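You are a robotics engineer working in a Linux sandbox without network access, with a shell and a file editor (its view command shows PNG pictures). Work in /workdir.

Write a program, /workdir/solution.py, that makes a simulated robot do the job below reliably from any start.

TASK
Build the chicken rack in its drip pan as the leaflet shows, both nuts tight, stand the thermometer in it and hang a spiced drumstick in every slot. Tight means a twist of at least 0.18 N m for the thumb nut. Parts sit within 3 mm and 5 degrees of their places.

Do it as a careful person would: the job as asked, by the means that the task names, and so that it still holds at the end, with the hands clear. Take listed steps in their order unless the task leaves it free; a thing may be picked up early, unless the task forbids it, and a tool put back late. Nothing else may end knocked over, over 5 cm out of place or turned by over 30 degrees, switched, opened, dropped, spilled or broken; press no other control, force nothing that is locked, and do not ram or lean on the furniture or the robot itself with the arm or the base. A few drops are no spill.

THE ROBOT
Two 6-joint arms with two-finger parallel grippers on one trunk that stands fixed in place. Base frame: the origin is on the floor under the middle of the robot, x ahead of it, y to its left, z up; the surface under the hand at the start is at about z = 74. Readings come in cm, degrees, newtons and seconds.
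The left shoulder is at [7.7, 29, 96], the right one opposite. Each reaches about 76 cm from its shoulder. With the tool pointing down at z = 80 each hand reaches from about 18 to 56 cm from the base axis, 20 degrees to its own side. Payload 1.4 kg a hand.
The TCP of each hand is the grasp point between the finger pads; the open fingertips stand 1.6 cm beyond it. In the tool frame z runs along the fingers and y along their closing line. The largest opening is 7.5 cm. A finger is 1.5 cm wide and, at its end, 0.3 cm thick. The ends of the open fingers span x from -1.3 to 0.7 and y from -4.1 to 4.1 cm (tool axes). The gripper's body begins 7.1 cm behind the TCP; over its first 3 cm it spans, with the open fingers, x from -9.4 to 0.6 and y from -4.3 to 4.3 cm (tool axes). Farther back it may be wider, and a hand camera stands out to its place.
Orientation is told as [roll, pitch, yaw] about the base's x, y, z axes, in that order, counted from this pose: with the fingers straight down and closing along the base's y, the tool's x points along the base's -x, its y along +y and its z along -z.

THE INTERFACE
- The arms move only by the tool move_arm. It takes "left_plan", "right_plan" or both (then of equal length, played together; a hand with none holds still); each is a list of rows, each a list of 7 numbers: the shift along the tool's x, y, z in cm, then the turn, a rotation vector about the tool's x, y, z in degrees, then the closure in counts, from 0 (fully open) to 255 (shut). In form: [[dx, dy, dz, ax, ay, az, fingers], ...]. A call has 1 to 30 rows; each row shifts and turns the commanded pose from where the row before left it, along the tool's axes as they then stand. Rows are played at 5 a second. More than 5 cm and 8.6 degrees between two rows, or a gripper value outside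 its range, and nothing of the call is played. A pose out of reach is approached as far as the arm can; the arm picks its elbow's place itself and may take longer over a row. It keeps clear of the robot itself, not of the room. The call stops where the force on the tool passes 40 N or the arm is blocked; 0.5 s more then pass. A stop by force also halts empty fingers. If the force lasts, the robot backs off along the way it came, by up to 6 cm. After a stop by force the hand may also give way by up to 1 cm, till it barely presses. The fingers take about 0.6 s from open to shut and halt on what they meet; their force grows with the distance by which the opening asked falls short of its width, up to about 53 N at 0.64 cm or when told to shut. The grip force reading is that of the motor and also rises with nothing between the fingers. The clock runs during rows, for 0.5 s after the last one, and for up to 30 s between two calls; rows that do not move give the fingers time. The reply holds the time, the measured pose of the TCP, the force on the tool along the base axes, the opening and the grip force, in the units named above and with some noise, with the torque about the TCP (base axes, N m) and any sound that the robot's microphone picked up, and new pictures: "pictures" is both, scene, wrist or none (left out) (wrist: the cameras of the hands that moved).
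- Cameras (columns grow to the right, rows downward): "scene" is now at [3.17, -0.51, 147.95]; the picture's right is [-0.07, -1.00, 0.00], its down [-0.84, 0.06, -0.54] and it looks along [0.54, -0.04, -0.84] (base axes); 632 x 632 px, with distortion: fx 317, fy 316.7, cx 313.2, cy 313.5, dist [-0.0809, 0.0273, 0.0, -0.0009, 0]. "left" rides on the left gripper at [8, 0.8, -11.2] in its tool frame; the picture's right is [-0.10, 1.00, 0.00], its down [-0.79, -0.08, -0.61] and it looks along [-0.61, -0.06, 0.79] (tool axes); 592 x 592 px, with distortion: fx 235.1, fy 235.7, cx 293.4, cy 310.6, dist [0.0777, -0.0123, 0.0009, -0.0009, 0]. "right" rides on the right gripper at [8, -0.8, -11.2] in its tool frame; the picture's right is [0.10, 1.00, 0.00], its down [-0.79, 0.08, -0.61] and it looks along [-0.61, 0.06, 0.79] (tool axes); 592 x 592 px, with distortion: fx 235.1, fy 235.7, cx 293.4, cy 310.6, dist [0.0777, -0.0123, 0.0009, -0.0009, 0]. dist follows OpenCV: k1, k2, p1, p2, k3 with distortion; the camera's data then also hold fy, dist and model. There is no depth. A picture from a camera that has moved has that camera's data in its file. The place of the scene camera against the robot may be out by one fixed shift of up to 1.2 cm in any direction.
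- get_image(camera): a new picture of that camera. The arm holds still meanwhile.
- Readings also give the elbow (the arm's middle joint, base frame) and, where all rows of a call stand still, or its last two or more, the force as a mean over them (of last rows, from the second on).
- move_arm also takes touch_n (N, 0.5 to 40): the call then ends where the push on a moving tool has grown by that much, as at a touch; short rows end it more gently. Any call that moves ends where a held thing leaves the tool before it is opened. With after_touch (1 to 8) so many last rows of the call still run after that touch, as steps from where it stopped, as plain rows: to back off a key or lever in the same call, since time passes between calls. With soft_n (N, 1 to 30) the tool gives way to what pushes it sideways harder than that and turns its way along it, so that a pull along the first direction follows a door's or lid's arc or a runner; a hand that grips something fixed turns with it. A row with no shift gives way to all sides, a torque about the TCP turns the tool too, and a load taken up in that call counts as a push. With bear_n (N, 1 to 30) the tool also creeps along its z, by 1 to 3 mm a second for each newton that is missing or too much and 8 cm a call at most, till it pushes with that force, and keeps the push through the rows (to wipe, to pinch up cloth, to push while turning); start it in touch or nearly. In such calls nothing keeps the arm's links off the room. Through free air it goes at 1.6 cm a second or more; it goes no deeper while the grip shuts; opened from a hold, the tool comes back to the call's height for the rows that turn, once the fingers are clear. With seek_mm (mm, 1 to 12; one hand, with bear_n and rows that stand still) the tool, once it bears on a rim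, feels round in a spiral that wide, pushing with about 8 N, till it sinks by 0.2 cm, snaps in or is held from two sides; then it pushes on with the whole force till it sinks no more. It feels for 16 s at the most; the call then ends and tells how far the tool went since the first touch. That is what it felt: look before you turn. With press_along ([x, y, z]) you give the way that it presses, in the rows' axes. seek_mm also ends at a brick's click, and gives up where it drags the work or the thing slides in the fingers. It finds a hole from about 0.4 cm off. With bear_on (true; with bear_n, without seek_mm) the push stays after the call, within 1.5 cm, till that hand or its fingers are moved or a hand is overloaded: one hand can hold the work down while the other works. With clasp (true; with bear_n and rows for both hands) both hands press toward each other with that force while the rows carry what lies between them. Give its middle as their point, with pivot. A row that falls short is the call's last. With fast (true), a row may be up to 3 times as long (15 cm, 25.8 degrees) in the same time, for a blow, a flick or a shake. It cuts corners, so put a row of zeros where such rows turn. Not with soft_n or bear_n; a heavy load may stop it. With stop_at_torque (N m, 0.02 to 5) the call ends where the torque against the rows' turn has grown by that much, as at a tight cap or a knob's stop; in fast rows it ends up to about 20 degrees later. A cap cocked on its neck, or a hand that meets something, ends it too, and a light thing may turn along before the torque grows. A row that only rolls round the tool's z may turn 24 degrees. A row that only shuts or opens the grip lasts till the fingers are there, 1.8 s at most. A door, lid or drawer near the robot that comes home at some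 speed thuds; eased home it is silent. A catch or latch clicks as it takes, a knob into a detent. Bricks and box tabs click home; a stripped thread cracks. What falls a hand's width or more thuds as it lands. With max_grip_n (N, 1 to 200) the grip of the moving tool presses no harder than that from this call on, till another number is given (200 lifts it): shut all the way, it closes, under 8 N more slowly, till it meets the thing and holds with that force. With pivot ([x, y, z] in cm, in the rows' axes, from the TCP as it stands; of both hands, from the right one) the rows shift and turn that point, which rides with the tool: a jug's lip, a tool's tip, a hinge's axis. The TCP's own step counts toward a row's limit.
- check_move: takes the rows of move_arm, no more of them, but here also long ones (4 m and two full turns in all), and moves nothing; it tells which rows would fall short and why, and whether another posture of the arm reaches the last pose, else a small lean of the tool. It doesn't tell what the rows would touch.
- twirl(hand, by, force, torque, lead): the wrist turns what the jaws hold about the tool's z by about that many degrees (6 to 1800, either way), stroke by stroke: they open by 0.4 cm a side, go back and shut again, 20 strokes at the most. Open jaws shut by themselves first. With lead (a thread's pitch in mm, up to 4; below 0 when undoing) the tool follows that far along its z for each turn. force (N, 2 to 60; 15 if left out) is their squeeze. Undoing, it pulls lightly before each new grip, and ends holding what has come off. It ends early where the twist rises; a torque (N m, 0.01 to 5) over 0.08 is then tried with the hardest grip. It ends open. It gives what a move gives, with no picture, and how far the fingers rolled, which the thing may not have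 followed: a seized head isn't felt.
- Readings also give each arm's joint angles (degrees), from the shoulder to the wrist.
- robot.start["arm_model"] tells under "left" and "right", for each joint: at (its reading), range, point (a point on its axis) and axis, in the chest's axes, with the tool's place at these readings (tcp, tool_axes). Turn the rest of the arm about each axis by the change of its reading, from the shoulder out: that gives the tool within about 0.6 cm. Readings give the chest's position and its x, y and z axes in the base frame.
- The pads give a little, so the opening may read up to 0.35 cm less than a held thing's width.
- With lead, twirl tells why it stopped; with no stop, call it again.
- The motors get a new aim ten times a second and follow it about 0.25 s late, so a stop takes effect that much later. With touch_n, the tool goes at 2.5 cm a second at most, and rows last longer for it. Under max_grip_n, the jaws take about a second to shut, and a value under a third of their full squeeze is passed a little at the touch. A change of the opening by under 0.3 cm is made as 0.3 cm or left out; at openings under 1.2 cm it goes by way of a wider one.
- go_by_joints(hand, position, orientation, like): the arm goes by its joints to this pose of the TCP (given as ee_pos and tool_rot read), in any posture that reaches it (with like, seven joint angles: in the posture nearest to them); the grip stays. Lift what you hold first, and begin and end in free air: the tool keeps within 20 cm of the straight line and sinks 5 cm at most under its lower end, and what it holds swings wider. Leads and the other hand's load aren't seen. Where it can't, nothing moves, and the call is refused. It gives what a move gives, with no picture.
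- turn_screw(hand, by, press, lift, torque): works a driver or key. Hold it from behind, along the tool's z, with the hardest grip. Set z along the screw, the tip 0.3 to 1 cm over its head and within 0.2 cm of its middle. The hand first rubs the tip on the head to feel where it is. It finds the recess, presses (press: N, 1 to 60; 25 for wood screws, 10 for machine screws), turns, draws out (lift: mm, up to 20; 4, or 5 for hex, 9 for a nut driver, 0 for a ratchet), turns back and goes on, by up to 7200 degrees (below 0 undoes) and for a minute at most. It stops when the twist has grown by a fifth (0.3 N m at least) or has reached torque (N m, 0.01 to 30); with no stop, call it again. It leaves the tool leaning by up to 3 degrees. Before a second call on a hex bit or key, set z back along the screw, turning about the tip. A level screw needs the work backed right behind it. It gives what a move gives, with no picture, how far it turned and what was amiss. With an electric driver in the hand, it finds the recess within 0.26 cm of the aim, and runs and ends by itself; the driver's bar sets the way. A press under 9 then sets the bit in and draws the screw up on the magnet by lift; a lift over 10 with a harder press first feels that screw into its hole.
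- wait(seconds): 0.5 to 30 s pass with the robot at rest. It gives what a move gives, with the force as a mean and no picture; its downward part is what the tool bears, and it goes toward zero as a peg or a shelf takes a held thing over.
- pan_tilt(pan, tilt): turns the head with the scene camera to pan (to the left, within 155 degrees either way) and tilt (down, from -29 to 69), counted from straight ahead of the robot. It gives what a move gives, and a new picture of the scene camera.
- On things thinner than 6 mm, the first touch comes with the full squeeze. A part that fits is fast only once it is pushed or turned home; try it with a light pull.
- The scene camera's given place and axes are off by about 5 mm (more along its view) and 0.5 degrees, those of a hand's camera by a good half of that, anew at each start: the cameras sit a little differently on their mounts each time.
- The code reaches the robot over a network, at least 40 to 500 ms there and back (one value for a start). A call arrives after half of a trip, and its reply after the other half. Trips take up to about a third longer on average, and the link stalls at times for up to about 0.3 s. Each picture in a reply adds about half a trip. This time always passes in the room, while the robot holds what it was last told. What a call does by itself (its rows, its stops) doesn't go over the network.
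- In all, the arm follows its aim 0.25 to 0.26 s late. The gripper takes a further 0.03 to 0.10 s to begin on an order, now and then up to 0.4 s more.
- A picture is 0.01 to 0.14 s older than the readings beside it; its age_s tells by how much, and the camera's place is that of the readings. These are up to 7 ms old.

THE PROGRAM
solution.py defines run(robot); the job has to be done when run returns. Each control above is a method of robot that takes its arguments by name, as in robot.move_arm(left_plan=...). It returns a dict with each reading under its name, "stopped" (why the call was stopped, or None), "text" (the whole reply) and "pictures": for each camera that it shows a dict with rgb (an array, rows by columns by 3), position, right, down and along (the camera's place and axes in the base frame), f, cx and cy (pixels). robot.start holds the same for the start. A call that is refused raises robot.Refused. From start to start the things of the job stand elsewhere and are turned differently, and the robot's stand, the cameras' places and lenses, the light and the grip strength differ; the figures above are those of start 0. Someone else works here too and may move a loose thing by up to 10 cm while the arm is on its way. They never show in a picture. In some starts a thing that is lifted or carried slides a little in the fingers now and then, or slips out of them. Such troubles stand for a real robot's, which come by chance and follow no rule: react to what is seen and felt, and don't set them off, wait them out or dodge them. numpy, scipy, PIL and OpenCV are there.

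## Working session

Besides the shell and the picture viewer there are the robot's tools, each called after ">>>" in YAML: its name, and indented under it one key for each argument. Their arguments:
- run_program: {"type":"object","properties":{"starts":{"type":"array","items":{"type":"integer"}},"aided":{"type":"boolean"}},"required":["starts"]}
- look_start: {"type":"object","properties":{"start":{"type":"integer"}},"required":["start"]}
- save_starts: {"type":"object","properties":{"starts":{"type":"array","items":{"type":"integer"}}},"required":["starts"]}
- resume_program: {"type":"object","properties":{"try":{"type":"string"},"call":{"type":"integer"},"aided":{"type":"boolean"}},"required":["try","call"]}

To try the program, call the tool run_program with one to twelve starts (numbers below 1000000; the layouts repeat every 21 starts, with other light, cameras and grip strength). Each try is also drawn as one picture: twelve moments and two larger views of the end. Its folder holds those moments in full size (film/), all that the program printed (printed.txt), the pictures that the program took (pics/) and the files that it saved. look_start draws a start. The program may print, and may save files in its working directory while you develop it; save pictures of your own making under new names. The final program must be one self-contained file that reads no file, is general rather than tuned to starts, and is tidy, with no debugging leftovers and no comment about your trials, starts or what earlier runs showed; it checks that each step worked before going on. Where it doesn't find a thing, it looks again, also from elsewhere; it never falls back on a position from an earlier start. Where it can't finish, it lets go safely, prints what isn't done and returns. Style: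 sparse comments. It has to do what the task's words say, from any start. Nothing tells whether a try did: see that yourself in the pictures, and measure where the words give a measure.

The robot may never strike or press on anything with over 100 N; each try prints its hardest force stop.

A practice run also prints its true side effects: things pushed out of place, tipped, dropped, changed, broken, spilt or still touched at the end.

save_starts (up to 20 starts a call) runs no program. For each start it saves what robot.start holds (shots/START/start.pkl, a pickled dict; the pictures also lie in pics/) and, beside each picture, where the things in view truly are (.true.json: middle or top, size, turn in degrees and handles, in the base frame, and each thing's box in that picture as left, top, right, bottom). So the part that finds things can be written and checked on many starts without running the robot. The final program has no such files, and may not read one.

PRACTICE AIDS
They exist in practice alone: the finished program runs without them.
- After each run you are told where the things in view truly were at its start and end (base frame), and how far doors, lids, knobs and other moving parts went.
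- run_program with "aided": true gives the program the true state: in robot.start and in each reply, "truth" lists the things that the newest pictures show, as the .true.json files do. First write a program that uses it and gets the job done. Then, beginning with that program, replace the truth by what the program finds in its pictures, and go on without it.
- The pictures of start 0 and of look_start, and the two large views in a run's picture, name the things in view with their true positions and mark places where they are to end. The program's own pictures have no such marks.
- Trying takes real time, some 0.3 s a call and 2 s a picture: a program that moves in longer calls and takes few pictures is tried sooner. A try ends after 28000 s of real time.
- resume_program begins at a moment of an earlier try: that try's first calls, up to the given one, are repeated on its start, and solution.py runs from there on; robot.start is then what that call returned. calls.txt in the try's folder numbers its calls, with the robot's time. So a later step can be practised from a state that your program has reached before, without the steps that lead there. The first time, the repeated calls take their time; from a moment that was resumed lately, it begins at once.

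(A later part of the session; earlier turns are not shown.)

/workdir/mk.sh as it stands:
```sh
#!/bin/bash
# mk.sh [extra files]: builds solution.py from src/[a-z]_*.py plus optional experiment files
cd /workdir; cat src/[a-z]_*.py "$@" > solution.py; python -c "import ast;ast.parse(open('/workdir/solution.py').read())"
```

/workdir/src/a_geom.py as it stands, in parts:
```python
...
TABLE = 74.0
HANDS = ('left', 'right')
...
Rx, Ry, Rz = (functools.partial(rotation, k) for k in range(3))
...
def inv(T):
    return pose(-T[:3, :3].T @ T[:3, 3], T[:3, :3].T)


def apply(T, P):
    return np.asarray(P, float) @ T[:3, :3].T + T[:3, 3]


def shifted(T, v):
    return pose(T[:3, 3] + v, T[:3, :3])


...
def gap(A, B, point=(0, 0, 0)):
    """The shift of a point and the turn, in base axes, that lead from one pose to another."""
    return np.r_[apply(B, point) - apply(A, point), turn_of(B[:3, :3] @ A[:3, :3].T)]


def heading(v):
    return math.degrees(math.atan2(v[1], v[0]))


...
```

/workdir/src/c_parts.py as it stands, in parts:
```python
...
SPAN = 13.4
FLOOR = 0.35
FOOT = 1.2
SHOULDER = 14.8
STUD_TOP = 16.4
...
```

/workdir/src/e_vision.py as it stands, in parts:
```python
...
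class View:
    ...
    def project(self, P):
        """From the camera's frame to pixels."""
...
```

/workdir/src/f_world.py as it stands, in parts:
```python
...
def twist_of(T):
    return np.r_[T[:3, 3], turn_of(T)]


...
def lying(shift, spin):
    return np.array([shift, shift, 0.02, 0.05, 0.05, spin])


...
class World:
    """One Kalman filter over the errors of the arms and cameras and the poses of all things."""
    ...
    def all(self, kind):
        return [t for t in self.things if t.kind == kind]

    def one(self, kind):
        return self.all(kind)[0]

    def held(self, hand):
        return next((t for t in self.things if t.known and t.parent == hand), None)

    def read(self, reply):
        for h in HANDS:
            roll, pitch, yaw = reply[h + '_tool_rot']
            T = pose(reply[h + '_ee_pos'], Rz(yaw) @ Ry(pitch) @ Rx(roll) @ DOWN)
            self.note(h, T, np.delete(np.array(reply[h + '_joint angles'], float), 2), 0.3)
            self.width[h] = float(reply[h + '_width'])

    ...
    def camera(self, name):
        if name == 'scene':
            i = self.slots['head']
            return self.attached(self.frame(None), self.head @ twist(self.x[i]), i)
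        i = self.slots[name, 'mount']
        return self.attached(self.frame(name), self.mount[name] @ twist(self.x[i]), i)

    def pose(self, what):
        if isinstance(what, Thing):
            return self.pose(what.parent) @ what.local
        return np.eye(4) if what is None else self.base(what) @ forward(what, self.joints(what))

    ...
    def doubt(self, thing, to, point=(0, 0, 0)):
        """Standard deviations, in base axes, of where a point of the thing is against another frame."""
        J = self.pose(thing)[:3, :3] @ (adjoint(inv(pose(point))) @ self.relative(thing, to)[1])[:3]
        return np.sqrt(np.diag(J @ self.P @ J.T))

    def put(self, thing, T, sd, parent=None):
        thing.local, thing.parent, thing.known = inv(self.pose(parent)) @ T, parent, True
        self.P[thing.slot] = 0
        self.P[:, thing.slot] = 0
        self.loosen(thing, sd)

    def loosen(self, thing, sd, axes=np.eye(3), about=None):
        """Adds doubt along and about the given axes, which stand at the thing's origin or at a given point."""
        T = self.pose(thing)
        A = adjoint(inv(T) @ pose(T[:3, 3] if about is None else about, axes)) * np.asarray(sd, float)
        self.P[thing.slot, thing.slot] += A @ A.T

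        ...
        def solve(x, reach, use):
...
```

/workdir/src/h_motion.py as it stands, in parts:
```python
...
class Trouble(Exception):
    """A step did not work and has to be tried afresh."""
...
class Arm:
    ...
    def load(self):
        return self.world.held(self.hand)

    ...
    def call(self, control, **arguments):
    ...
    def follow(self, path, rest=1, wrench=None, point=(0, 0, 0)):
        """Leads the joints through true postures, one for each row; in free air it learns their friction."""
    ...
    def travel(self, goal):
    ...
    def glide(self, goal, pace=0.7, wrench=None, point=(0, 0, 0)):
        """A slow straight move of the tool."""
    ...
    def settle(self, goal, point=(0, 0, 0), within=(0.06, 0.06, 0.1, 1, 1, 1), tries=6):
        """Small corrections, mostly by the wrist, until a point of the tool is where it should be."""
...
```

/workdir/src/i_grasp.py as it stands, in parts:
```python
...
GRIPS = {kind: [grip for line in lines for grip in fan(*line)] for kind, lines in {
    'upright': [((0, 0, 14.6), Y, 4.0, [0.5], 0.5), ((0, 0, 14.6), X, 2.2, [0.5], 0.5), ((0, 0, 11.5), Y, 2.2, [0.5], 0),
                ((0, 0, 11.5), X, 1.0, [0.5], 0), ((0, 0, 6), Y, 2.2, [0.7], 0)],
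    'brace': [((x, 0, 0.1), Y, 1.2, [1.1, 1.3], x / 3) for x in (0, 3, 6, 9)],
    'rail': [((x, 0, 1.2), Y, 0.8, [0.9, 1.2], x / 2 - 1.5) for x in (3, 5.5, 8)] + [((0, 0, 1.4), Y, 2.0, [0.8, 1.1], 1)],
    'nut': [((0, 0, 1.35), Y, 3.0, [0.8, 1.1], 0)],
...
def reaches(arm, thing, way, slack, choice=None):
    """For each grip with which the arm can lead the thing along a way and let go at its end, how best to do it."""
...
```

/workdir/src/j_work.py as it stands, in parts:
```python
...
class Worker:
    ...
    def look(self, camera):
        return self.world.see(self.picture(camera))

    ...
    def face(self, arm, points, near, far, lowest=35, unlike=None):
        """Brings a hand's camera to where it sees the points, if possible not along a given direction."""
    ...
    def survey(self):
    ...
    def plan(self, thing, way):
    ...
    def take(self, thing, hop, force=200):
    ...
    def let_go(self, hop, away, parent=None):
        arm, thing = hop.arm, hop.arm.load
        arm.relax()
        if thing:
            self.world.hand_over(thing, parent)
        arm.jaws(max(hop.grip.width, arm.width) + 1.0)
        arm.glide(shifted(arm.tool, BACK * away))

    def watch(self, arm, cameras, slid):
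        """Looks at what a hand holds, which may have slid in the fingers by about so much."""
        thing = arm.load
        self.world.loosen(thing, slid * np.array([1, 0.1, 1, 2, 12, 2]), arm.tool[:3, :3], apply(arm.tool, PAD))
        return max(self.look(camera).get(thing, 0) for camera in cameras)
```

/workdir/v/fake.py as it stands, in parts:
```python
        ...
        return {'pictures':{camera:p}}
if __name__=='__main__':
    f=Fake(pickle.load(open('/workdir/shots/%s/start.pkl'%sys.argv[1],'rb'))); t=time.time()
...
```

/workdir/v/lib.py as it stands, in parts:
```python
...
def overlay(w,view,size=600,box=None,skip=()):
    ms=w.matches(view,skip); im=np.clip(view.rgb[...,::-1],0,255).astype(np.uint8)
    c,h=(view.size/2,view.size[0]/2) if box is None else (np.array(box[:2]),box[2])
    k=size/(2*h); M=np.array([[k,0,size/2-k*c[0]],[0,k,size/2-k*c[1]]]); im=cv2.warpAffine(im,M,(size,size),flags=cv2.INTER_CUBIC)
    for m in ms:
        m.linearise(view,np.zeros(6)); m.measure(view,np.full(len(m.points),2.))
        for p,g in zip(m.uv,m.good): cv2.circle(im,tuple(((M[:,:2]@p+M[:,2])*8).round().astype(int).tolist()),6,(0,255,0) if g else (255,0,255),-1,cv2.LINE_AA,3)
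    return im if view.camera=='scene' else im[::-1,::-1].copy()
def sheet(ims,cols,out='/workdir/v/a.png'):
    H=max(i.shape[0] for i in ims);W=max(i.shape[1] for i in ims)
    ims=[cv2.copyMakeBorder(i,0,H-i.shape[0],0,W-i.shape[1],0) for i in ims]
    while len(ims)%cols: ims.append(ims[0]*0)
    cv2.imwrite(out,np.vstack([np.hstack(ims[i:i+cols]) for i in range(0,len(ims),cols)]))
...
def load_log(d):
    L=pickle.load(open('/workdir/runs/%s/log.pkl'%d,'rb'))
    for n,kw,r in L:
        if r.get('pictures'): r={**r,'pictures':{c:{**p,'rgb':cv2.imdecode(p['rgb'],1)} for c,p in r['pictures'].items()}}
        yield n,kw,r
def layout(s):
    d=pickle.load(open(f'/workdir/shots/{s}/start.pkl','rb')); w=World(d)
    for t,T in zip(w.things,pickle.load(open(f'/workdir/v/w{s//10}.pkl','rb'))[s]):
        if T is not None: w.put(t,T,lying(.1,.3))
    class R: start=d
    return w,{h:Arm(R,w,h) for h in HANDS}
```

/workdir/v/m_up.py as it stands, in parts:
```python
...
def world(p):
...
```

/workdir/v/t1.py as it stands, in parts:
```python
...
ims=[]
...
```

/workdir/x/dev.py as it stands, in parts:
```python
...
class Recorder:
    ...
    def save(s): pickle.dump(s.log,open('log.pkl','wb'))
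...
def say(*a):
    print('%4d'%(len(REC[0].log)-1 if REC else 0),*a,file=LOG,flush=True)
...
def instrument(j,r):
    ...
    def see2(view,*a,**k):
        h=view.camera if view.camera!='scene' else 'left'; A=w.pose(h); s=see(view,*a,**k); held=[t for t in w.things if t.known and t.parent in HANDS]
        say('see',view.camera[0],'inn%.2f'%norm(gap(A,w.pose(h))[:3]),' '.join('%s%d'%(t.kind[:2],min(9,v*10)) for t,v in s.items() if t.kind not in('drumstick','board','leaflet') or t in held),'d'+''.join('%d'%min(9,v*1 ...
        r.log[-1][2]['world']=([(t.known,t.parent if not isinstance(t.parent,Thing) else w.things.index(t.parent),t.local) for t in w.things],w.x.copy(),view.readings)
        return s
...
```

```bash
cd /workdir && cat >> x/dev.py <<'EOF'
def checkpoint(j,name):
    w=j.world; n=len(REC[0].log)-1+BASE[0]; idx=lambda p:w.things.index(p) if isinstance(p,Thing) else p
    d=dict(n=n,things=[{**{k:v for k,v in vars(t).items() if k!='shape'},'parent':idx(t.parent)} for t in w.things],
           w={k:v for k,v in vars(w).items() if k!='things'},arms={h:{k:({x:y for x,y in v.items() if x!='pictures'} if k=='reply' else v) for k,v in vars(a).items() if k not in('robot','world') and not callable(v)} for h,a in j.arms.items()},
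           job={k:v for k,v in vars(j).items() if isinstance(v,(int,float,np.ndarray,str))})
    pickle.dump(d,open('ck%d.pkl'%n,'wb')); say('CHECKPOINT',n,name)
BASE=[0]
def restore(j,path):
    d=pickle.load(open(path,'rb')); w=j.world; vars(w).update(d['w']); BASE[0]=d['n']; vars(j).update(d['job'])
    for t,v in zip(w.things,d['things']):
        vars(t).update(v)
        if isinstance(t.parent,int): t.parent=w.things[t.parent]
    for h,a in j.arms.items(): vars(a).update(d['arms'][h])
def begin(robot,resume=None):
    r=Recorder(robot)
    if resume:
        s=pickle.load(open('/workdir/shots/0/start.pkl','rb')); r.start={**s,**{k:v for k,v in robot.start.items() if k!='pictures'}}
    j=Job(r)
    if resume: restore(j,'/workdir/runs/'+resume)
    instrument(j,r); return r,j
EOF
cat > x/e2.py <<'EOF'

class Job(Worker):
    def aim(self, hop, T):
        return T @ hop.give.spin @ inv(hop.take.spin) @ inv(hop.arm.load.local)

    def miss(self, hop, T, tip=(0, 0, 0)):
        return gap(T @ hop.give.spin @ inv(hop.take.spin), self.world.pose(hop.arm.load), tip)

    def lower(self, hop, goal, entry, cameras, within, tip=(0, 0, 0), home=0.15):
        arm, thing = hop.arm, hop.arm.load
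        for attempt in range(3):
            arm.glide(self.aim(hop, shifted(goal(), (entry + 0.6) * Z)))
            for k in range(4):
                self.watch(arm, cameras, 0.02)
                over = shifted(goal(), (entry + 0.25) * Z)
                say('  over', self.miss(hop, over, tip), 'doubt', self.world.doubt(thing, self.pan, tip))
                if k and (abs(self.miss(hop, over, tip)) < 1.5 * np.array(within)).all():
                    break
                arm.settle(self.aim(hop, over), apply(thing.local, tip), within)
            for k in range(7):
                offset = 0.03 * k * Rz(100 * k) @ X
                high = self.miss(hop, goal())[2]
                arm.glide(self.aim(hop, shifted(goal(), offset + max(high - 0.6, -0.2) * Z)), 0.4, np.zeros(6))
                say('  down', self.miss(hop, goal(), tip), arm.force)
                if self.miss(hop, goal())[2] < home:
                    return
        raise Trouble('did not go in')

    def helper(self, arm, points):
        other = self.arms[arm.other]
        self.face(other, points, 16, 35, 15, np.reshape(points, (-1, 3)).mean(0) - self.world.camera(arm.hand)[0][:3, 3])
        return [arm.hand, other.hand]

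    def finish(self, hop, thing, cameras):
        self.watch(hop.arm, cameras, 0.05)
        self.let_go(hop, hop.give.away, self.pan)
        for t in [thing] + self.world.all('upright'): self.world.loosen(t, (0.05, 0.05, 0.05, 0.4, 0.4, 0.4))
        [self.look(c) for c in cameras]
        for t in self.world.things:
            if t.parent is self.pan: say('seated', t.kind, twist_of(t.local))

    def upright(self, thing, end):
        w = self.world
        x = end * SPAN * np.sign(w.pose(self.pan)[0, 0])
        goal = lambda: w.pose(self.pan) @ pose((x, 0, FLOOR))
        hop = self.plan(thing, [shifted(goal(), 3 * Z), goal()]); arm = hop.arm
        self.take(thing, hop)
        arm.travel(arm.solve(self.aim(hop, shifted(goal(), 3 * Z))))
        cameras = self.helper(arm, apply(goal(), [(0, y, 1) for y in (-4, 4)]))
        self.watch(arm, cameras, 0.2)
        self.lower(hop, goal, 0.65, cameras, (0.07, 0.07, 0.12, 0.8, 1, 0.5))
        self.finish(hop, thing, cameras)

    def across(self, z, down=0):
        a, b = sorted((apply(self.world.pose(t), z * Z) for t in self.world.all('upright')), key=lambda p: p[0])
        return pose(np.r_[(a + b)[:2] / 2, TABLE + FLOOR + z - down], Rz(heading(b - a)))

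    def brace(self):
        w = self.world; thing = w.one('brace')
        goal = lambda: self.across(FOOT + 0.6)
        way = lambda: [goal() @ T for T in (pose((0, 4, 6), Ry(13)), pose((0, 0, 5), Ry(13)), pose((0, 0, 1.8)), pose())]
        hop = self.plan(thing, way()); arm = hop.arm
        self.take(thing, hop)
        arm.travel(arm.solve(self.aim(hop, way()[0])))
        cameras = self.helper(arm, apply(goal(), [(x, 0, 1) for x in (-12, 12)]))
        self.watch(arm, cameras, 0.2)
        for k in (0, 1):
            arm.glide(self.aim(hop, way()[k]))
            arm.settle(self.aim(hop, way()[k]), thing.local[:3, 3], (0.06, 0.15, 0.2, 2, 1, 0.5))
            self.watch(arm, cameras, 0.02); say('  way', self.miss(hop, way()[k]))
        self.lower(hop, goal, 1.0, cameras, (0.06, 0.05, 0.12, 2, 0.5, 0.2))
        self.finish(hop, thing, cameras)

    def rail(self):
        w = self.world; thing = w.one('rail')
        goal = lambda: self.across(STUD_TOP, STUD_TOP - SHOULDER)
        hop = self.plan(thing, [shifted(goal(), 4 * Z), goal()]); arm = hop.arm
        self.take(thing, hop)
        arm.travel(arm.solve(self.aim(hop, shifted(goal(), 4 * Z))))
        cameras = self.helper(arm, apply(goal(), [(x, 0, 1) for x in (-12, 12)]))
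        self.watch(arm, cameras, 0.2)
        self.lower(hop, goal, 1.6, cameras, (0.04, 0.04, 0.12, 2, 0.5, 0.15))
        self.finish(hop, thing, cameras)

    def nut(self, thing, end):
        w = self.world
        stud = max(w.all('upright'), key=lambda t: end * w.pose(t)[0, 3])
        goal = lambda: pose(apply(w.pose(stud), STUD_TOP * Z) - 1.3 * Z)
        hop = self.plan(thing, [shifted(goal(), 4 * Z), goal()]); arm = hop.arm
        self.take(thing, hop)
        arm.travel(arm.solve(self.aim(hop, shifted(goal(), 4 * Z))))
        cameras = self.helper(arm, apply(goal(), [(0, 0, 1)]))
        self.watch(arm, cameras, 0.2)
        self.lower(hop, goal, 1.3, cameras, (0.04, 0.04, 0.12, 2, 2, 30), home=1.15)
        for f in (4, 8, 0):
            arm.follow([arm.q] * 2, 2, np.array([0, 0, -f, 0, 0, 0.]), thing.local[:3, 3]); say('press', f, self.miss(hop, goal()), arm.force)
        self.watch(arm, cameras, 0.02); say('nut', self.miss(hop, goal()))

def run(robot):
    r, j = begin(robot)
    try:
        j.survey()
        U = sorted(j.world.all('upright'), key=lambda t: -t.local[0, 3])
        j.upright(U[0], 1); j.upright(U[1], -1); checkpoint(j, 'brace')
        j.brace(); checkpoint(j, 'rail')
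        j.rail(); checkpoint(j, 'nut')
        j.nut(min(j.world.all('nut'), key=lambda t: t.local[0, 3]), -1); checkpoint(j, 'twirl')
    except Exception: say(traceback.format_exc()); print(traceback.format_exc()[-300:])
    r.save()
EOF
./mk.sh x/dev.py x/e2.py && v/py v/fake.py 18; grep -v " see " /tmp/dbg.txt | grep -v "down\|over\|find\|seated" | tail -30
```

```text
 "/workdir/solution.py", line 1544, in survey
    self.face(self.arms['right'], edge + [x, y, 0], 28, 45, 40)
    ~~~~~~~~~^^^^^^^^^^^^^^^^^^^^^^^^^^^^^^^^^^^^^^^^^^^^^^^^^^
  File "/workdir/solution.py", line 1511, in face
    raise Trouble('no place to look from')
s.Trouble: no place to look from

9 141 26.263247966766357
  13 Traceback (most recent call last):
  File "/workdir/solution.py", line 1794, in run
    j.survey()
    ~~~~~~~~^^
  File "/workdir/solution.py", line 1544, in survey
    self.face(self.arms['right'], edge + [x, y, 0], 28, 45, 40)
    ~~~~~~~~~^^^^^^^^^^^^^^^^^^^^^^^^^^^^^^^^^^^^^^^^^^^^^^^^^^
  File "/workdir/solution.py", line 1511, in face
    raise Trouble('no place to look from')
s.Trouble: no place to look from
```

```bash
cd /workdir && v/py v/fake.py 3; grep -v " see " /tmp/dbg.txt | grep -v "down\|over\|find\|seated" | tail -30
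```

```text
                                           ~~~~~~~~~~^^^^^^^^^^^^
  File "/workdir/solution.py", line 1678, in checkpoint
    pickle.dump(d,open('ck%d.pkl'%n,'wb')); say('CHECKPOINT',n,name)
    ~~~~~~~~~~~^^^^^^^^^^^^^^^^^^^^^^^^^^^
AttributeError: Can't get local object 'instrument.<locals>.see2'

74 521 12.003329992294312
  22 PLAN upright 0s right w 4.0 at [ 39. -46.  89.] q [-29.   7. 121.  23.  76. -23.] to [ 57. -11.  89.] q [ 23.  46.  63.  42. 104.  23.] cost 0.5 0.6
  43 jaws (0, 200) 4.0 0.1
  69 PLAN upright 0s right w 2.2 at [ 33. -46.  81.] q [-21.  47.  88.  66. 103. -30.] to [31. -9. 81.] q [30. 47. 86. 67. 77. 30.] cost 0.5 0.7
  83 jaws (0, 200) 2.2 0.1
 108 Traceback (most recent call last):
  File "/workdir/solution.py", line 1796, in run
    j.upright(U[0], 1); j.upright(U[1], -1); checkpoint(j, 'brace')
                                             ~~~~~~~~~~^^^^^^^^^^^^
  File "/workdir/solution.py", line 1678, in checkpoint
    pickle.dump(d,open('ck%d.pkl'%n,'wb')); say('CHECKPOINT',n,name)
    ~~~~~~~~~~~^^^^^^^^^^^^^^^^^^^^^^^^^^^
AttributeError: Can't get local object 'instrument.<locals>.see2'
```

```bash
cd /workdir && sed -i "s/if k!='things'},arms/if k not in('things','see')},arms/" x/dev.py && ./mk.sh x/dev.py x/e2.py && v/py v/fake.py 3; grep -v " see " /tmp/dbg.txt | grep -v "down\|over\|find\|seated" | tail -30
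```

```text
ime.time(); hop=plan(thing,*a,**k); T=w.pose(thing)@hop.take.spin@hop.grip.pose; U=hop.way[-1]@hop.give.spin@hop.grip.pose
                        ~~~~^^^^^^^^^^^^^^
  File "/workdir/solution.py", line 1562, in plan
    raise Trouble('no grip on the %s' % thing.kind)
s.Trouble: no grip on the brace

74 521 12.592982769012451
  22 PLAN upright 0s right w 4.0 at [ 39. -46.  89.] q [-29.   7. 121.  23.  76. -23.] to [ 57. -11.  89.] q [ 23.  46.  63.  42. 104.  23.] cost 0.5 0.6
  43 jaws (0, 200) 4.0 0.1
  69 PLAN upright 0s right w 2.2 at [ 33. -46.  81.] q [-21.  47.  88.  66. 103. -30.] to [31. -9. 81.] q [30. 47. 86. 67. 77. 30.] cost 0.5 0.7
  83 jaws (0, 200) 2.2 0.1
 108 CHECKPOINT 108 brace
 108 Traceback (most recent call last):
  File "/workdir/solution.py", line 1797, in run
    j.brace(); checkpoint(j, 'rail')
    ~~~~~~~^^
  File "/workdir/solution.py", line 1754, in brace
    hop = self.plan(thing, way()); arm = hop.arm
  File "/workdir/solution.py", line 1653, in plan2
    t0=time.time(); hop=plan(thing,*a,**k); T=w.pose(thing)@hop.take.spin@hop.grip.pose; U=hop.way[-1]@hop.give.spin@hop.grip.pose
                        ~~~~^^^^^^^^^^^^^^
  File "/workdir/solution.py", line 1562, in plan
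    raise Trouble('no grip on the %s' % thing.kind)
s.Trouble: no grip on the brace
```

```bash
cd /workdir && cat > v/t8.py <<'EOF'
exec(open('/workdir/v/lib.py').read())
def built(w,n):
    pan=w.one('pan'); P=w.pose(pan); P=P@pose(R=Rz(0 if P[0,0]>0 else 180))
    L=[(w.all('upright')[0],(SPAN,0,FLOOR)),(w.all('upright')[1],(-SPAN,0,FLOOR)),(w.one('brace'),(0,0,2.15)),(w.one('rail'),(0,0,15.15)),(w.all('nut')[0],(SPAN,0,15.45)),(w.all('nut')[1],(-SPAN,0,15.45))]
    for t,p in L[:n]: w.put(t,P@pose(p),lying(.1,.1))
    return P
if __name__=='__main__':
  for s in range(20):
    w,A=layout(s); P=built(w,2); t=w.one('brace'); G=P@pose((0,0,2.15)); now=w.pose(t)
    a=A['left']; S=reaches(a,t,[shifted(now,3*Z),now],1.6); out=[]
    for way in [[pose((0,0,1.8))]]+[[pose((0,y,6),Ry(p)),pose((0,0,5),Ry(p)),pose((0,0,1.8))] for y in (4,-4) for p in (13,-13)]:
        E=reaches(a,t,[G@T for T in way]+[G],1.0); c=[S[i].cost+E[i].cost+GRIPS['brace'][i].cost for i in S if i in E]
        out.append('%d/%d %.1f'%(len(E),len(c),min(c,default=99)))
    print(s,P[:2,3].round(),len(S),out)
EOF
v/py v/t8.py
```

```text
0 [50. -5.] 79 ['8/3 5.6', '0/0 99.0', '6/2 5.6', '0/0 99.0', '6/2 5.6']
1 [53. -4.] 52 ['4/1 5.7', '0/0 99.0', '4/1 5.7', '0/0 99.0', '4/1 5.7']
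2 [39. -5.] 74 ['18/8 2.4', '2/1 6.4', '10/3 4.7', '2/1 6.4', '10/3 4.7']
3 [ 45. -10.] 69 ['6/2 5.6', '0/0 99.0', '6/2 5.6', '0/0 99.0', '6/2 5.6']
4 [36. -5.] 73 ['31/12 2.0', '3/2 5.7', '16/5 4.7', '2/1 6.9', '16/5 4.7']
5 [53. -2.] 59 ['4/1 5.6', '0/0 99.0', '4/1 5.6', '0/0 99.0', '4/1 5.6']
6 [43. -2.] 64 ['18/8 3.4', '2/1 5.6', '10/3 4.7', '2/1 5.6', '10/3 4.7']
7 [41. -2.] 63 ['18/8 2.2', '2/1 5.6', '10/3 4.7', '2/1 5.6', '10/3 4.7']
8 [42. -3.] 77 ['18/8 3.6', '2/1 6.1', '10/3 4.7', '2/1 6.1', '10/3 4.7']
9 [54. -5.] 52 ['0/0 99.0', '0/0 99.0', '0/0 99.0', '0/0 99.0', '0/0 99.0']
10 [56. -3.] 61 ['0/0 99.0', '0/0 99.0', '0/0 99.0', '0/0 99.0', '0/0 99.0']
11 [47. -2.] 21 ['12/4 4.8', '2/1 5.6', '10/3 4.8', '0/0 99.0', '10/3 4.8']
12 [39. -2.] 81 ['18/8 2.2', '2/1 5.6', '10/3 4.7', '2/1 5.6', '10/3 4.7']
13 [49. -3.] 78 ['10/3 4.9', '0/0 99.0', '8/2 5.6', '0/0 99.0', '8/2 5.6']
14 [43. -1.] 88 ['18/8 2.6', '2/1 5.6', '10/3 4.7', '2/1 5.6', '10/3 4.7']
15 [45. -3.] 80 ['12/4 4.7', '2/1 5.6', '10/3 4.7', '0/0 99.0', '10/3 4.7']
16 [41. -4.] 71 ['18/8 2.8', '2/1 6.5', '10/3 4.7', '2/1 6.5', '10/3 4.7']
17 [52. -6.] 82 ['2/1 6.3', '0/0 99.0', '2/1 6.3', '0/0 99.0', '2/1 6.3']
18 [37. -2.] 28 ['18/6 3.3', '3/1 5.6', '10/3 4.7', '2/1 5.6', '10/3 4.7']
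19 [38. -3.] 97 ['19/8 2.2', '2/1 5.6', '11/3 4.7', '2/1 5.6', '11/3 4.7']
```

```bash
cd /workdir && sed -i "s/Ry(13)/Ry(-13)/g" x/e2.py && ./mk.sh x/dev.py x/e2.py && v/py v/fake.py 3; grep -v " see " /tmp/dbg.txt | grep -v "down\|over\|find\|seated" | tail -n +6 | tail -30
```

```text
workdir/solution.py", line 1774, in rail
    self.lower(hop, goal, 1.6, cameras, (0.04, 0.04, 0.12, 2, 0.5, 0.15))
    ~~~~~~~~~~^^^^^^^^^^^^^^^^^^^^^^^^^^^^^^^^^^^^^^^^^^^^^^^^^^^^^^^^^^^
  File "/workdir/solution.py", line 1719, in lower
    raise Trouble('did not go in')
s.Trouble: did not go in

194 1068 15.026255130767822
 108 PLAN brace 0s left w 1.2 at [56. 40. 76.] q [-12.  46. 102.  -7.  84.  -7.] to [ 52. -10.  77.] q [ 46.  72.  44.  33. 116.  35.] cost 1.6 0.9
 131 jaws (0, 200) 1.2 0.0
 146   way [-0.14  0.2  -0.21 -0.34  0.   -0.08]
 155   way [ 0.3  -0.29  0.45 -1.36 -0.94  0.04]
 197 CHECKPOINT 197 rail
 197 PLAN rail 0s left w 0.8 at [45. 29. 76.] q [  1.  28. 137. -24.  89.  -2.] to [ 46. -10.  91.] q [ 51.  51.  51.  48. 118.  40.] cost 1.4 1.1
 210 jaws (0, 200) 0.8 0.0
 266 Traceback (most recent call last):
  File "/workdir/solution.py", line 1798, in run
    j.rail(); checkpoint(j, 'nut')
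    ~~~~~~^^
  File "/workdir/solution.py", line 1774, in rail
    self.lower(hop, goal, 1.6, cameras, (0.04, 0.04, 0.12, 2, 0.5, 0.15))
    ~~~~~~~~~~^^^^^^^^^^^^^^^^^^^^^^^^^^^^^^^^^^^^^^^^^^^^^^^^^^^^^^^^^^^
  File "/workdir/solution.py", line 1719, in lower
    raise Trouble('did not go in')
s.Trouble: did not go in
```

>>> run_program:
  starts: [3]
  aided: true

```text
start 3: the program ran to its end; ended at 342 s after 202 calls; force stops 0; side effects: cr brace is still touched; picture: runs/011_start3/film.png
truly, at the start (base frame, cm): drip pan middle [44.9, -10.4, 75.0], turned 87.0 degrees; rack upright middle [33.7, -47.5, 82.2], turned -79.0 degrees; rack upright middle [40.3, -46.7, 82.2], turned -92.0 degrees; cross brace middle [49.4, 39.4, 74.6], turned -87.0 degrees; slotted rail middle [43.9, 29.3, 75.0], turned -93.0 degrees; oven thermometer middle [27.2, -47.7, 75.8], turned 6.0 degrees; spiced drumstick middle [32.9, 14.6, 76.5], turned 176.0 degrees; spiced drumstick middle [39.9, 14.1, 76.5], turned 176.0 degrees; spiced drumstick middle [46.9, 13.7, 76.5], turned 176.0 degrees; spiced drumstick middle [53.9, 13.2, 76.5], turned 176.0 degrees; spiced drumstick middle [60.9, 12.8, 76.5], turned 176.0 degrees; spiced drumstick middle [31.8, -28.9, 76.5], turned -5.0 degrees; spiced drumstick middle [38.7, -29.5, 76.5], turned -5.0 degrees; spiced drumstick middle [45.7, -30.2, 76.5], turned -5.0 degrees; spiced drumstick middle [52.7, -30.8, 76.5], turned -5.0 degrees; spiced drumstick middle [59.6, -31.4, 76.5], turned -5.0 degrees
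truly, at the end (base frame, cm): drip pan middle [44.9, -10.4, 75.0], turned 87.0 degrees; rack upright middle [31.5, -9.6, 82.6], turned -93.0 degrees; rack upright middle [58.4, -11.2, 82.6], turned -93.0 degrees; cross brace middle [44.9, -10.8, 77.3], turned -94.0 degrees; slotted rail middle [43.9, 29.3, 75.0], turned -93.0 degrees; spiced drumstick middle [32.9, 14.6, 76.5], turned 176.0 degrees; spiced drumstick middle [39.9, 14.1, 76.5], turned 176.0 degrees; spiced drumstick middle [46.9, 13.7, 76.5], turned 176.0 degrees; spiced drumstick middle [53.9, 13.2, 76.5], turned 176.0 degrees; spiced drumstick middle [60.9, 12.8, 76.5], turned 176.0 degrees; spiced drumstick middle [31.8, -28.9, 76.5], turned -5.0 degrees; spiced drumstick middle [38.7, -29.5, 76.5], turned -5.0 degrees; spiced drumstick middle [45.7, -30.2, 76.5], turned -5.0 degrees; spiced drumstick middle [52.7, -30.8, 76.5], turned -5.0 degrees; spiced drumstick middle [59.6, -31.4, 76.5], turned -5.0 degrees; thumb nut middle [50.7, -52.1, 74.9], turned 112.0 degrees

  File "solution.py", line 1763, in brace
    self.lower(hop, goal, 1.0, cameras, (0.06, 0.05, 0.12, 2, 0.5, 0.2))
    ~~~~~~~~~~^^^^^^^^^^^^^^^^^^^^^^^^^^^^^^^^^^^^^^^^^^^^^^^^^^^^^^^^^^
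  File "solution.py", line 1719, in lower
    raise Trouble('did not go in')
<run_path>.Trouble: did not go in
```

```bash
cd /workdir && sed -n '/CHECKPOINT/,$p' runs/011_start3/dbg.txt | head -70
cat > v/show.py <<'EOF'
# show.py run size call[:kind[:half]] ... : overlays of the logged world on logged pictures
exec(open('/workdir/v/lib.py').read())
def world_at(r):
    w=World(pickle.load(open('/workdir/shots/0/start.pkl','rb'))); (cam,p),=r['pictures'].items()
    things,w.x,rd=r['world'][:3]; w.q,w.side,w.width,w.head=rd
    for t,(k,par,loc) in zip(w.things,things): t.known,t.local,t.parent=k,loc,w.things[par] if isinstance(par,int) else par
    v=View(cam,p); v.readings=rd
    if len(r['world'])>3: w.mount=r['world'][3]
    return w,v
if __name__=='__main__':
    want=[a.split(':') for a in sys.argv[3:]]; size=int(sys.argv[2]); R={}; ims=[]
    for i,(n,kw,r) in enumerate(load_log(sys.argv[1])):
        if i==0 and len(r.get('pictures') or ())==3: mount=World(r).mount
        if str(i) in [a[0] for a in want]: R[i]=r
    for a in want:
        w,v=world_at(R[int(a[0])]); box=None
        if len(R[int(a[0])]['world'])==3: w.mount=mount
        if len(a)>1 and a[1]:
            k=a[1].split(','); t=(w.held('left') or w.held('right')) if k[0]=='h' else k[0] if k[0] in HANDS else w.all(k[0].rstrip('0123456789'))[int(k[0][-1]) if k[0][-1].isdigit() else 0]
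            box=(*v.project(apply(inv(w.camera(v.camera)[0])@w.pose(t),[float(x) for x in k[1:]] or (0,0,0))),int(a[2]) if len(a)>2 else 100)
        ims.append(overlay(w,v,size,box,w.things if len(a)>3 else ()))
    sheet(ims,max(1,min(len(ims),1500//size)))
EOF
sed -i "s/w.x.copy(),view.readings)/w.x.copy(),view.readings,w.mount)/" x/dev.py
```

```text
  89 CHECKPOINT 89 brace
  89 PLAN brace 0s left w 1.2 at [56. 40. 76.] q [-13.  49.  98.  -5.  84.  -8.] to [ 52. -11.  77.] q [ 46.  76.  37.  36. 115.  35.] cost 1.6 1.5
  95 see l inn0.32 br9 ra9 d7
  98 see l inn0.11 br9 ra9 d
 101 see l inn0.02 br9 ra9 d
 102 jaws (0, 200) 1.1 55.7
 109 see l inn0.03 pa9 up9 br8 d99 [-0.87  0.25 -0.28]
 110 see r inn0.03 pa9 up8 ra8 d996789 [-0.87  0.24 -0.28]
 115 see l inn0.06 pa8 up9 br8 d99 [-0.97  0.27 -0.35]
 116 see r inn0.00 pa8 up8 ra8 d995889 [-0.96  0.27 -0.35]
 116   way [-0.04  0.05 -0.1  -0.48  0.01 -0.04]
 124 see l inn0.12 pa9 up9 br8 d9 [-0.91  0.33 -0.27]
 125 see r inn0.02 pa8 up8 br7 ra6 d96789 [-1.07  0.35 -0.18]
 125   way [-0.33  0.03 -0.13 -0.08  0.75 -0.29]
 127 see l inn0.04 pa8 up9 br9 d999 [-1.09  0.26 -0.2 ]
 128 see r inn0.02 pa8 up8 br7 ra9 d874879 [-1.21  0.28 -0.1 ]
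 128   over [-0.17 -0.05  0.8  -0.36  0.16 -0.09] doubt [0.13 0.02 0.02]
 135 see l inn0.15 pa8 up9 br7 d999 [-1.15  0.34 -0.15]
 136 see r inn0.01 pa8 up8 br6 ra9 d994889 [-1.19  0.35 -0.13]
 136   over [-0.15  0.02 -0.03 -0.3   0.32 -0.18] doubt [0.12 0.02 0.02]
 138 see l inn0.08 pa9 up9 br7 d999 [-1.13  0.31 -0.16]
 139 see r inn0.01 pa7 up8 br7 ra8 d995879 [-1.12  0.31 -0.14]
 139   over [-0.1  -0.01 -0.04  0.08  0.29 -0.15] doubt [0.11 0.02 0.02]
 142 see l inn0.09 pa9 up9 br7 d99 [-1.12  0.28 -0.13]
 143 see r inn0.01 pa8 up8 br7 ra9 d995889 [-1.09  0.28 -0.12]
 143   over [-0.07 -0.04 -0.02  0.82  0.46 -0.23] doubt [0.1  0.02 0.02]
 144   down [ 0.   -0.1   1.17  0.33  0.08 -0.15] [ 0.9 -1.2  2. ]
 145   down [-0.04 -0.12  1.17 -0.08  0.06 -0.25] [ 0.1 -1.8  1.6]
 146   down [-0.08 -0.14  1.13 -0.5  -0.1   0.15] [-3.2  1.9 -2.1]
 147   down [-0.05 -0.11  1.18 -0.06  0.19  0.01] [-1.7 -0.9  1.2]
 148   down [-0.03 -0.04  1.14  0.02  0.01 -0.3 ] [ 0.2 -2.8  1.7]
 149   down [-0.03  0.07  1.14 -0.29  0.04  0.23] [ 2.1 -2.9  0.4]
 150   down [-0.13 -0.3   1.18 -0.18  0.05 -0.17] [-2.1  3.5 -0.1]
 152 see l inn0.03 pa9 up9 br6 d99 [-1.14  0.27 -0.06]
 153 see r inn0.01 pa8 up8 br8 ra9 d976889 [-1.11  0.27 -0.05]
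 153   over [-0.2   0.45  0.05  1.35  0.3  -0.22] doubt [0.09 0.02 0.02]
 160 see l inn0.19 pa9 up9 br6 d999 [-1.    0.28  0.05]
 161 see r inn0.01 pa8 up8 br8 ra8 d996889 [-0.98  0.28 -0.  ]
 161   over [-0.17  0.06 -0.    2.29  0.25 -0.14] doubt [0.09 0.02 0.02]
 168 see l inn0.09 pa9 up9 br7 d999 [-0.98  0.34 -0.05]
 169 see r inn0.01 pa7 up8 br8 ra9 d996889 [-1.    0.35 -0.04]
 169   over [-0.19  0.12 -0.24  1.87  0.16 -0.44] doubt [0.08 0.02 0.02]
 173 see l inn0.04 pa8 up9 br7 d999 [-1.06  0.31 -0.05]
 174 see r inn0.01 pa8 up8 br7 ra9 d995889 [-1.06  0.32 -0.04]
 174   over [-0.06 -0.01 -0.14  1.16 -0.   -0.1 ] doubt [0.08 0.02 0.02]
 175   down [ 0.02 -0.08  1.05  0.02 -0.19  0.2 ] [-0.3 -0.5 -0.4]
 176   down [ 0.   -0.06  1.03 -0.19 -0.19  0.02] [-0.4  0.1  1.6]
 177   down [ 0.02 -0.06  0.89 -0.1  -0.35  0.04] [-2.4  0.7  5.4]
 178   down [ 0.03 -0.11  1.03 -0.17 -0.17 -0.08] [-4.1  3.   0.9]
 179   down [ 0.03 -0.12  0.98 -0.19 -0.1  -0.13] [-3.1  1.9  4.2]
 180   down [ 0.08 -0.16  1.02 -0.37 -0.31 -0.06] [ 0.3 -2.4  1.4]
 181   down [-0.02 -0.31  1.1  -0.07 -0.08 -0.18] [-1.8  2.   0.3]
 183 see l inn0.11 pa9 up9 br7 d999 [-0.98  0.36 -0.03]
 184 see r inn0.01 pa8 up8 br9 ra9 d976899 [-0.99  0.37 -0.03]
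 184   over [-0.09 -0.16 -0.23  0.2  -0.24 -0.26] doubt [0.08 0.02 0.02]
 191 see l inn0.05 pa8 up9 br6 d999 [-1.01  0.31  0.04]
 192 see r inn0.01 pa8 up8 br4 ra8 d996889 [-1.02  0.32  0.11]
 192   over [-0.02 -0.01  0.21  0.59  0.4  -0.13] doubt [0.08 0.02 0.02]
 194 see l inn0.10 pa9 up9 br8 d999 [-1.04  0.34 -0.02]
 195 see r inn0.01 pa8 up8 br7 ra8 d998889 [-1.04  0.34 -0.07]
 195   over [-0.05  0.01 -0.17  0.74 -0.09 -0.1 ] doubt [0.08 0.02 0.02]
 196   down [ 0.03 -0.06  0.98  0.26 -0.36  0.06] [-0.4 -0.3  0.3]
 197   down [ 0.04 -0.06  0.99  0.02 -0.27  0.09] [ 1.3 -1.1 -0.3]
 198   down [-0.   -0.07  0.88 -0.33 -0.27  0.05] [-1.3 -0.5  2.8]
 199   down [ 0.05 -0.13  1.12 -0.29  0.05 -0.06] [-3.9  2.2  1.4]
 200   down [ 0.29 -0.2   1.55 -0.6  -0.25 -0.05] [-2.9  1.7 -0.7]
 201   down [-0.05 -0.23  1.13 -0.09 -0.06 -0.21] [ 2.2 -2.7 -0.2]
 202   down [ 0.01 -0.34  1.1  -0.42 -0.18 -0.01] [ 2.4 -2.   0.7]
 202 Traceback (most recent call last):
  File "solution.py", line 1797, in run
```

```bash
cd /workdir && v/py v/show.py 011_start3 480 142 142:upright0,0,0,2:60 142:upright0,0,0,2:60:x 143 143:upright1,0,0,2:50 143:upright1,0,0,2:50:x
```

```text
(no output)
```

View /workdir/v/a.png

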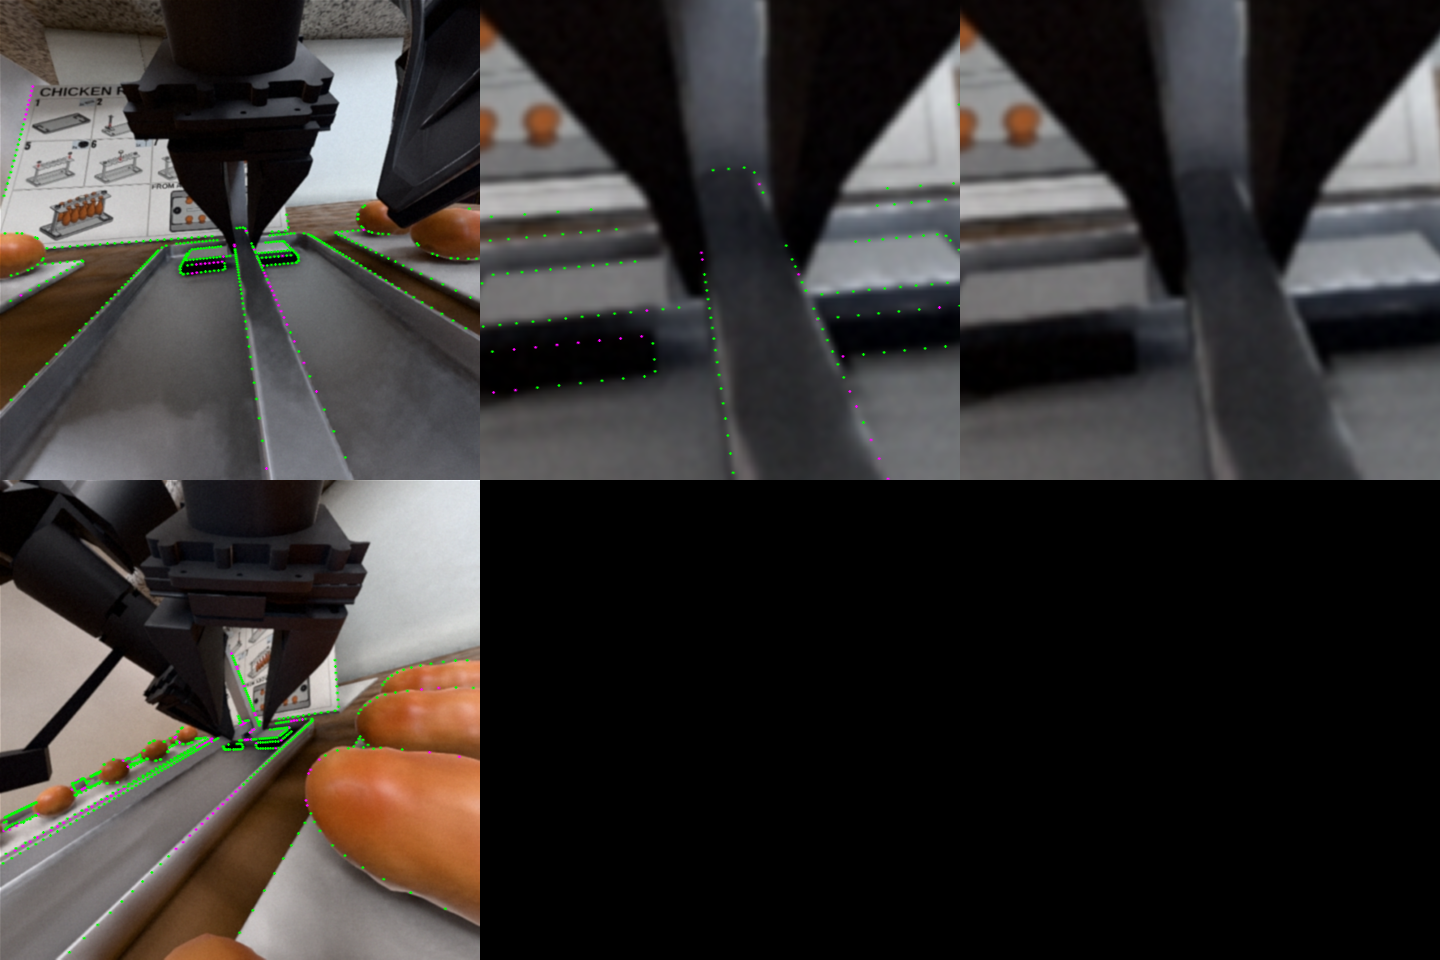

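```bash
cd /workdir && grep -n " see \|PLAN\|jaws" runs/011_start3/dbg.txt | sed -n '9,42p' | cut -c1-60 | tr '\n' ';'; v/py v/show.py 010_start3 480 67:upright1,0,0,2:45 74:upright1,0,0,2:45 100:upright1,0,0,2:45 67:upright1,0,0,2:45:x 74:upright1,0,0,2:45:x 100:upright1,0,0,2:45:x
```

```text
20:  24 see r inn0.00 up8 up8 d999;21:  24 PLAN upright 0s right w 4.0 at [ 39. -46.  89.] q [-;22:  28 see r inn0.17 pa9 up9 up8 nu9 nu9 d9778;23:  31 see r inn0.09 pa9 up8 up8 nu8 nu9 d9977;24:  33 see r inn0.01 pa9 up8 up7 nu9 d9877;25:  34 jaws (0, 200) 3.95 56.1;26:  40 see r inn0.11 pa9 up7 d69 [-0.89  0.42 -0.13];27:  41 see l inn0.16 pa7 up8 up6 d994 [-0.93  0.41 -0.11];28:  43 see r inn0.04 pa9 up7 d68 [-0.87  0.41 -0.06];29:  44 see l inn0.02 pa7 up7 up7 d994 [-0.9   0.41 -0.06];31:  47 see r inn0.05 pa8 up8 d59 [-0.87  0.4  -0.07];32:  48 see l inn0.03 pa7 up8 up8 d984 [-0.98  0.4  -0.08];35:  50 see r inn0.14 pa9 up9 d89 [-1.05  0.39  0.01];36:  51 see l inn0.03 pa7 up8 up7 d994 [-1.03  0.4  -0.02];37:  55 see r inn0.02 pa9 up9 d978;38:  56 see l inn0.04 pa7 up8 up6 d9834;40:  56 PLAN upright 0s right w 2.2 at [ 33. -47.  81.] q [-;41:  63 see r inn0.13 pa8 up8 up9 nu9 th6 d774;42:  65 see r inn0.03 pa8 up9 up8 nu9 th4 d973;43:  67 see r inn0.04 pa9 up8 nu9 th5 d96459;44:  68 jaws (0, 200) 2.17 55.7;45:  74 see r inn0.11 pa9 up9 ra9 d899999967 [-0.9   0.3  -0;46:  75 see l inn0.06 pa9 up9 up9 th9 d8 [-0.9   0.3  -0.15];47:  77 see r inn0.03 pa9 up9 ra9 d9998999867 [-0.87  0.28 -;48:  78 see l inn0.03 pa8 up8 up9 nu2 th9 d9 [-0.88  0.28 -0;50:  80 see r inn0.01 pa7 up9 d9999999877 [-0.95  0.31 -0.12;51:  81 see l inn0.01 pa8 up7 up9 nu2 th9 d7 [-0.96  0.31 -0;54:  83 see r inn0.02 pa8 up9 d988999889 [-0.91  0.28 -0.15];55:  84 see l inn0.03 pa8 up8 up9 nu2 th9 d7 [-0.91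  0.28 -0;56:  88 see r inn0.05 pa9 up9 ra9 d898999866;57:  89 see l inn0.01 pa8 up8 up8 nu7 nu2 th9 d87;61:  89 PLAN brace 0s left w 1.2 at [56. 40. 76.] q [-13.  4;62:  95 see l inn0.32 br9 ra9 d7;63:  98 see l inn0.11 br9 ra9 d;
```

View /workdir/v/a.png

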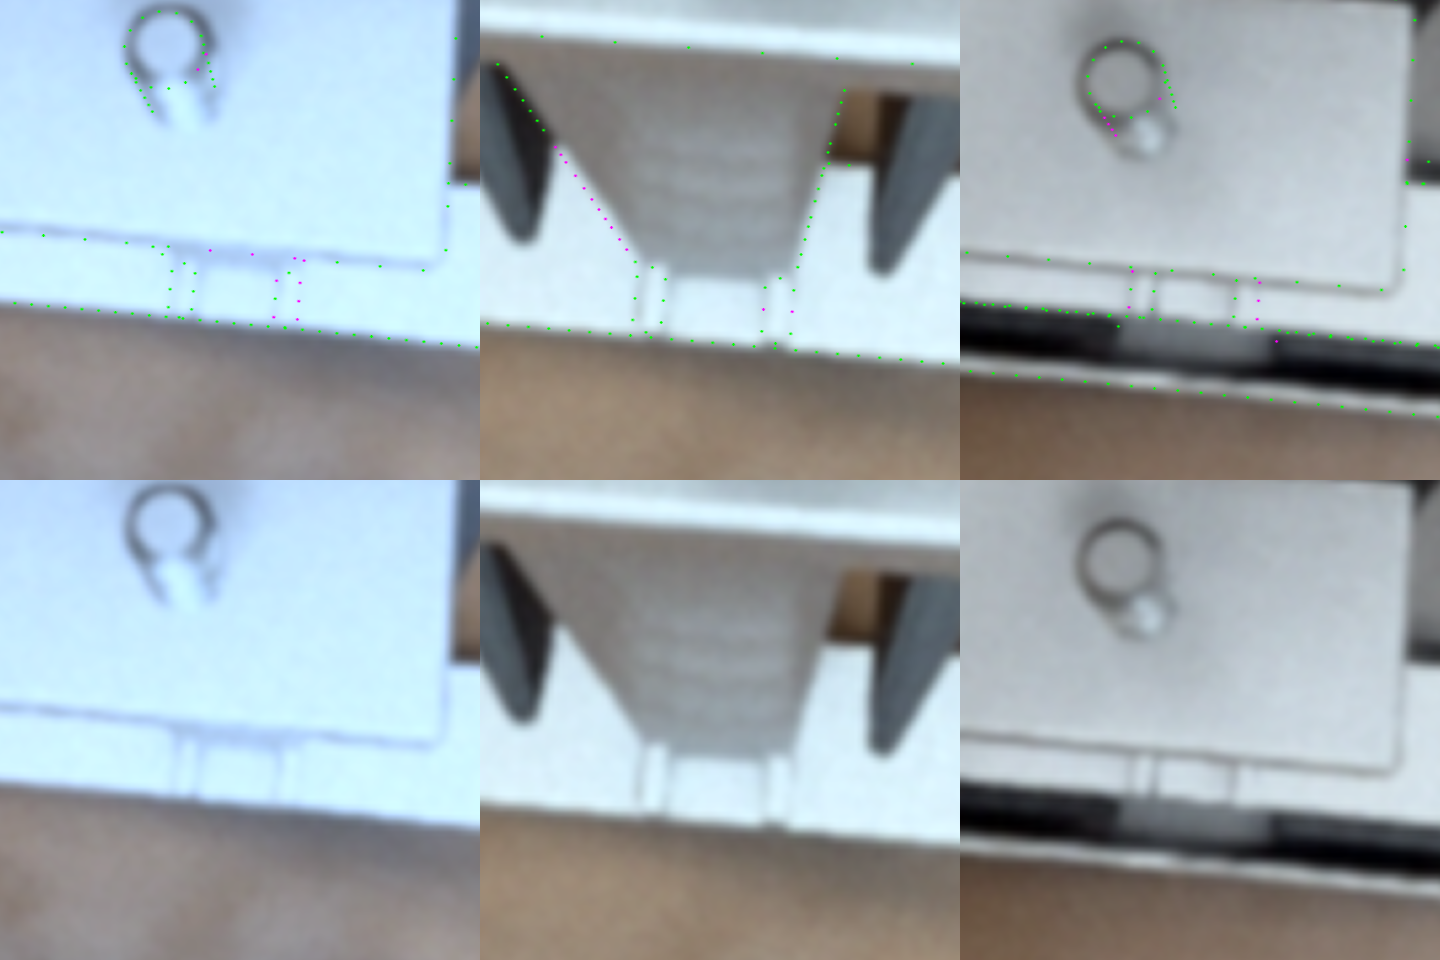

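```bash
cd /workdir && v/py v/show.py 010_start3 480 50:upright0,0,0,1.5:45 101:upright1,0,0,1.5:45 82:upright1,0,0,1.5:45 50:upright0,0,0,1.5:45:x 101:upright1,0,0,1.5:45:x 82:upright1,0,0,1.5:45:x; python - <<'EOF'
import json
for t in json.load(open('/workdir/shots/3/pics/000_scene.true.json'))[:7]: print(t)
EOF
```

```text
Traceback (most recent call last):
  File "<stdin>", line 2, in <module>
KeyError: slice(None, 7, None)
```

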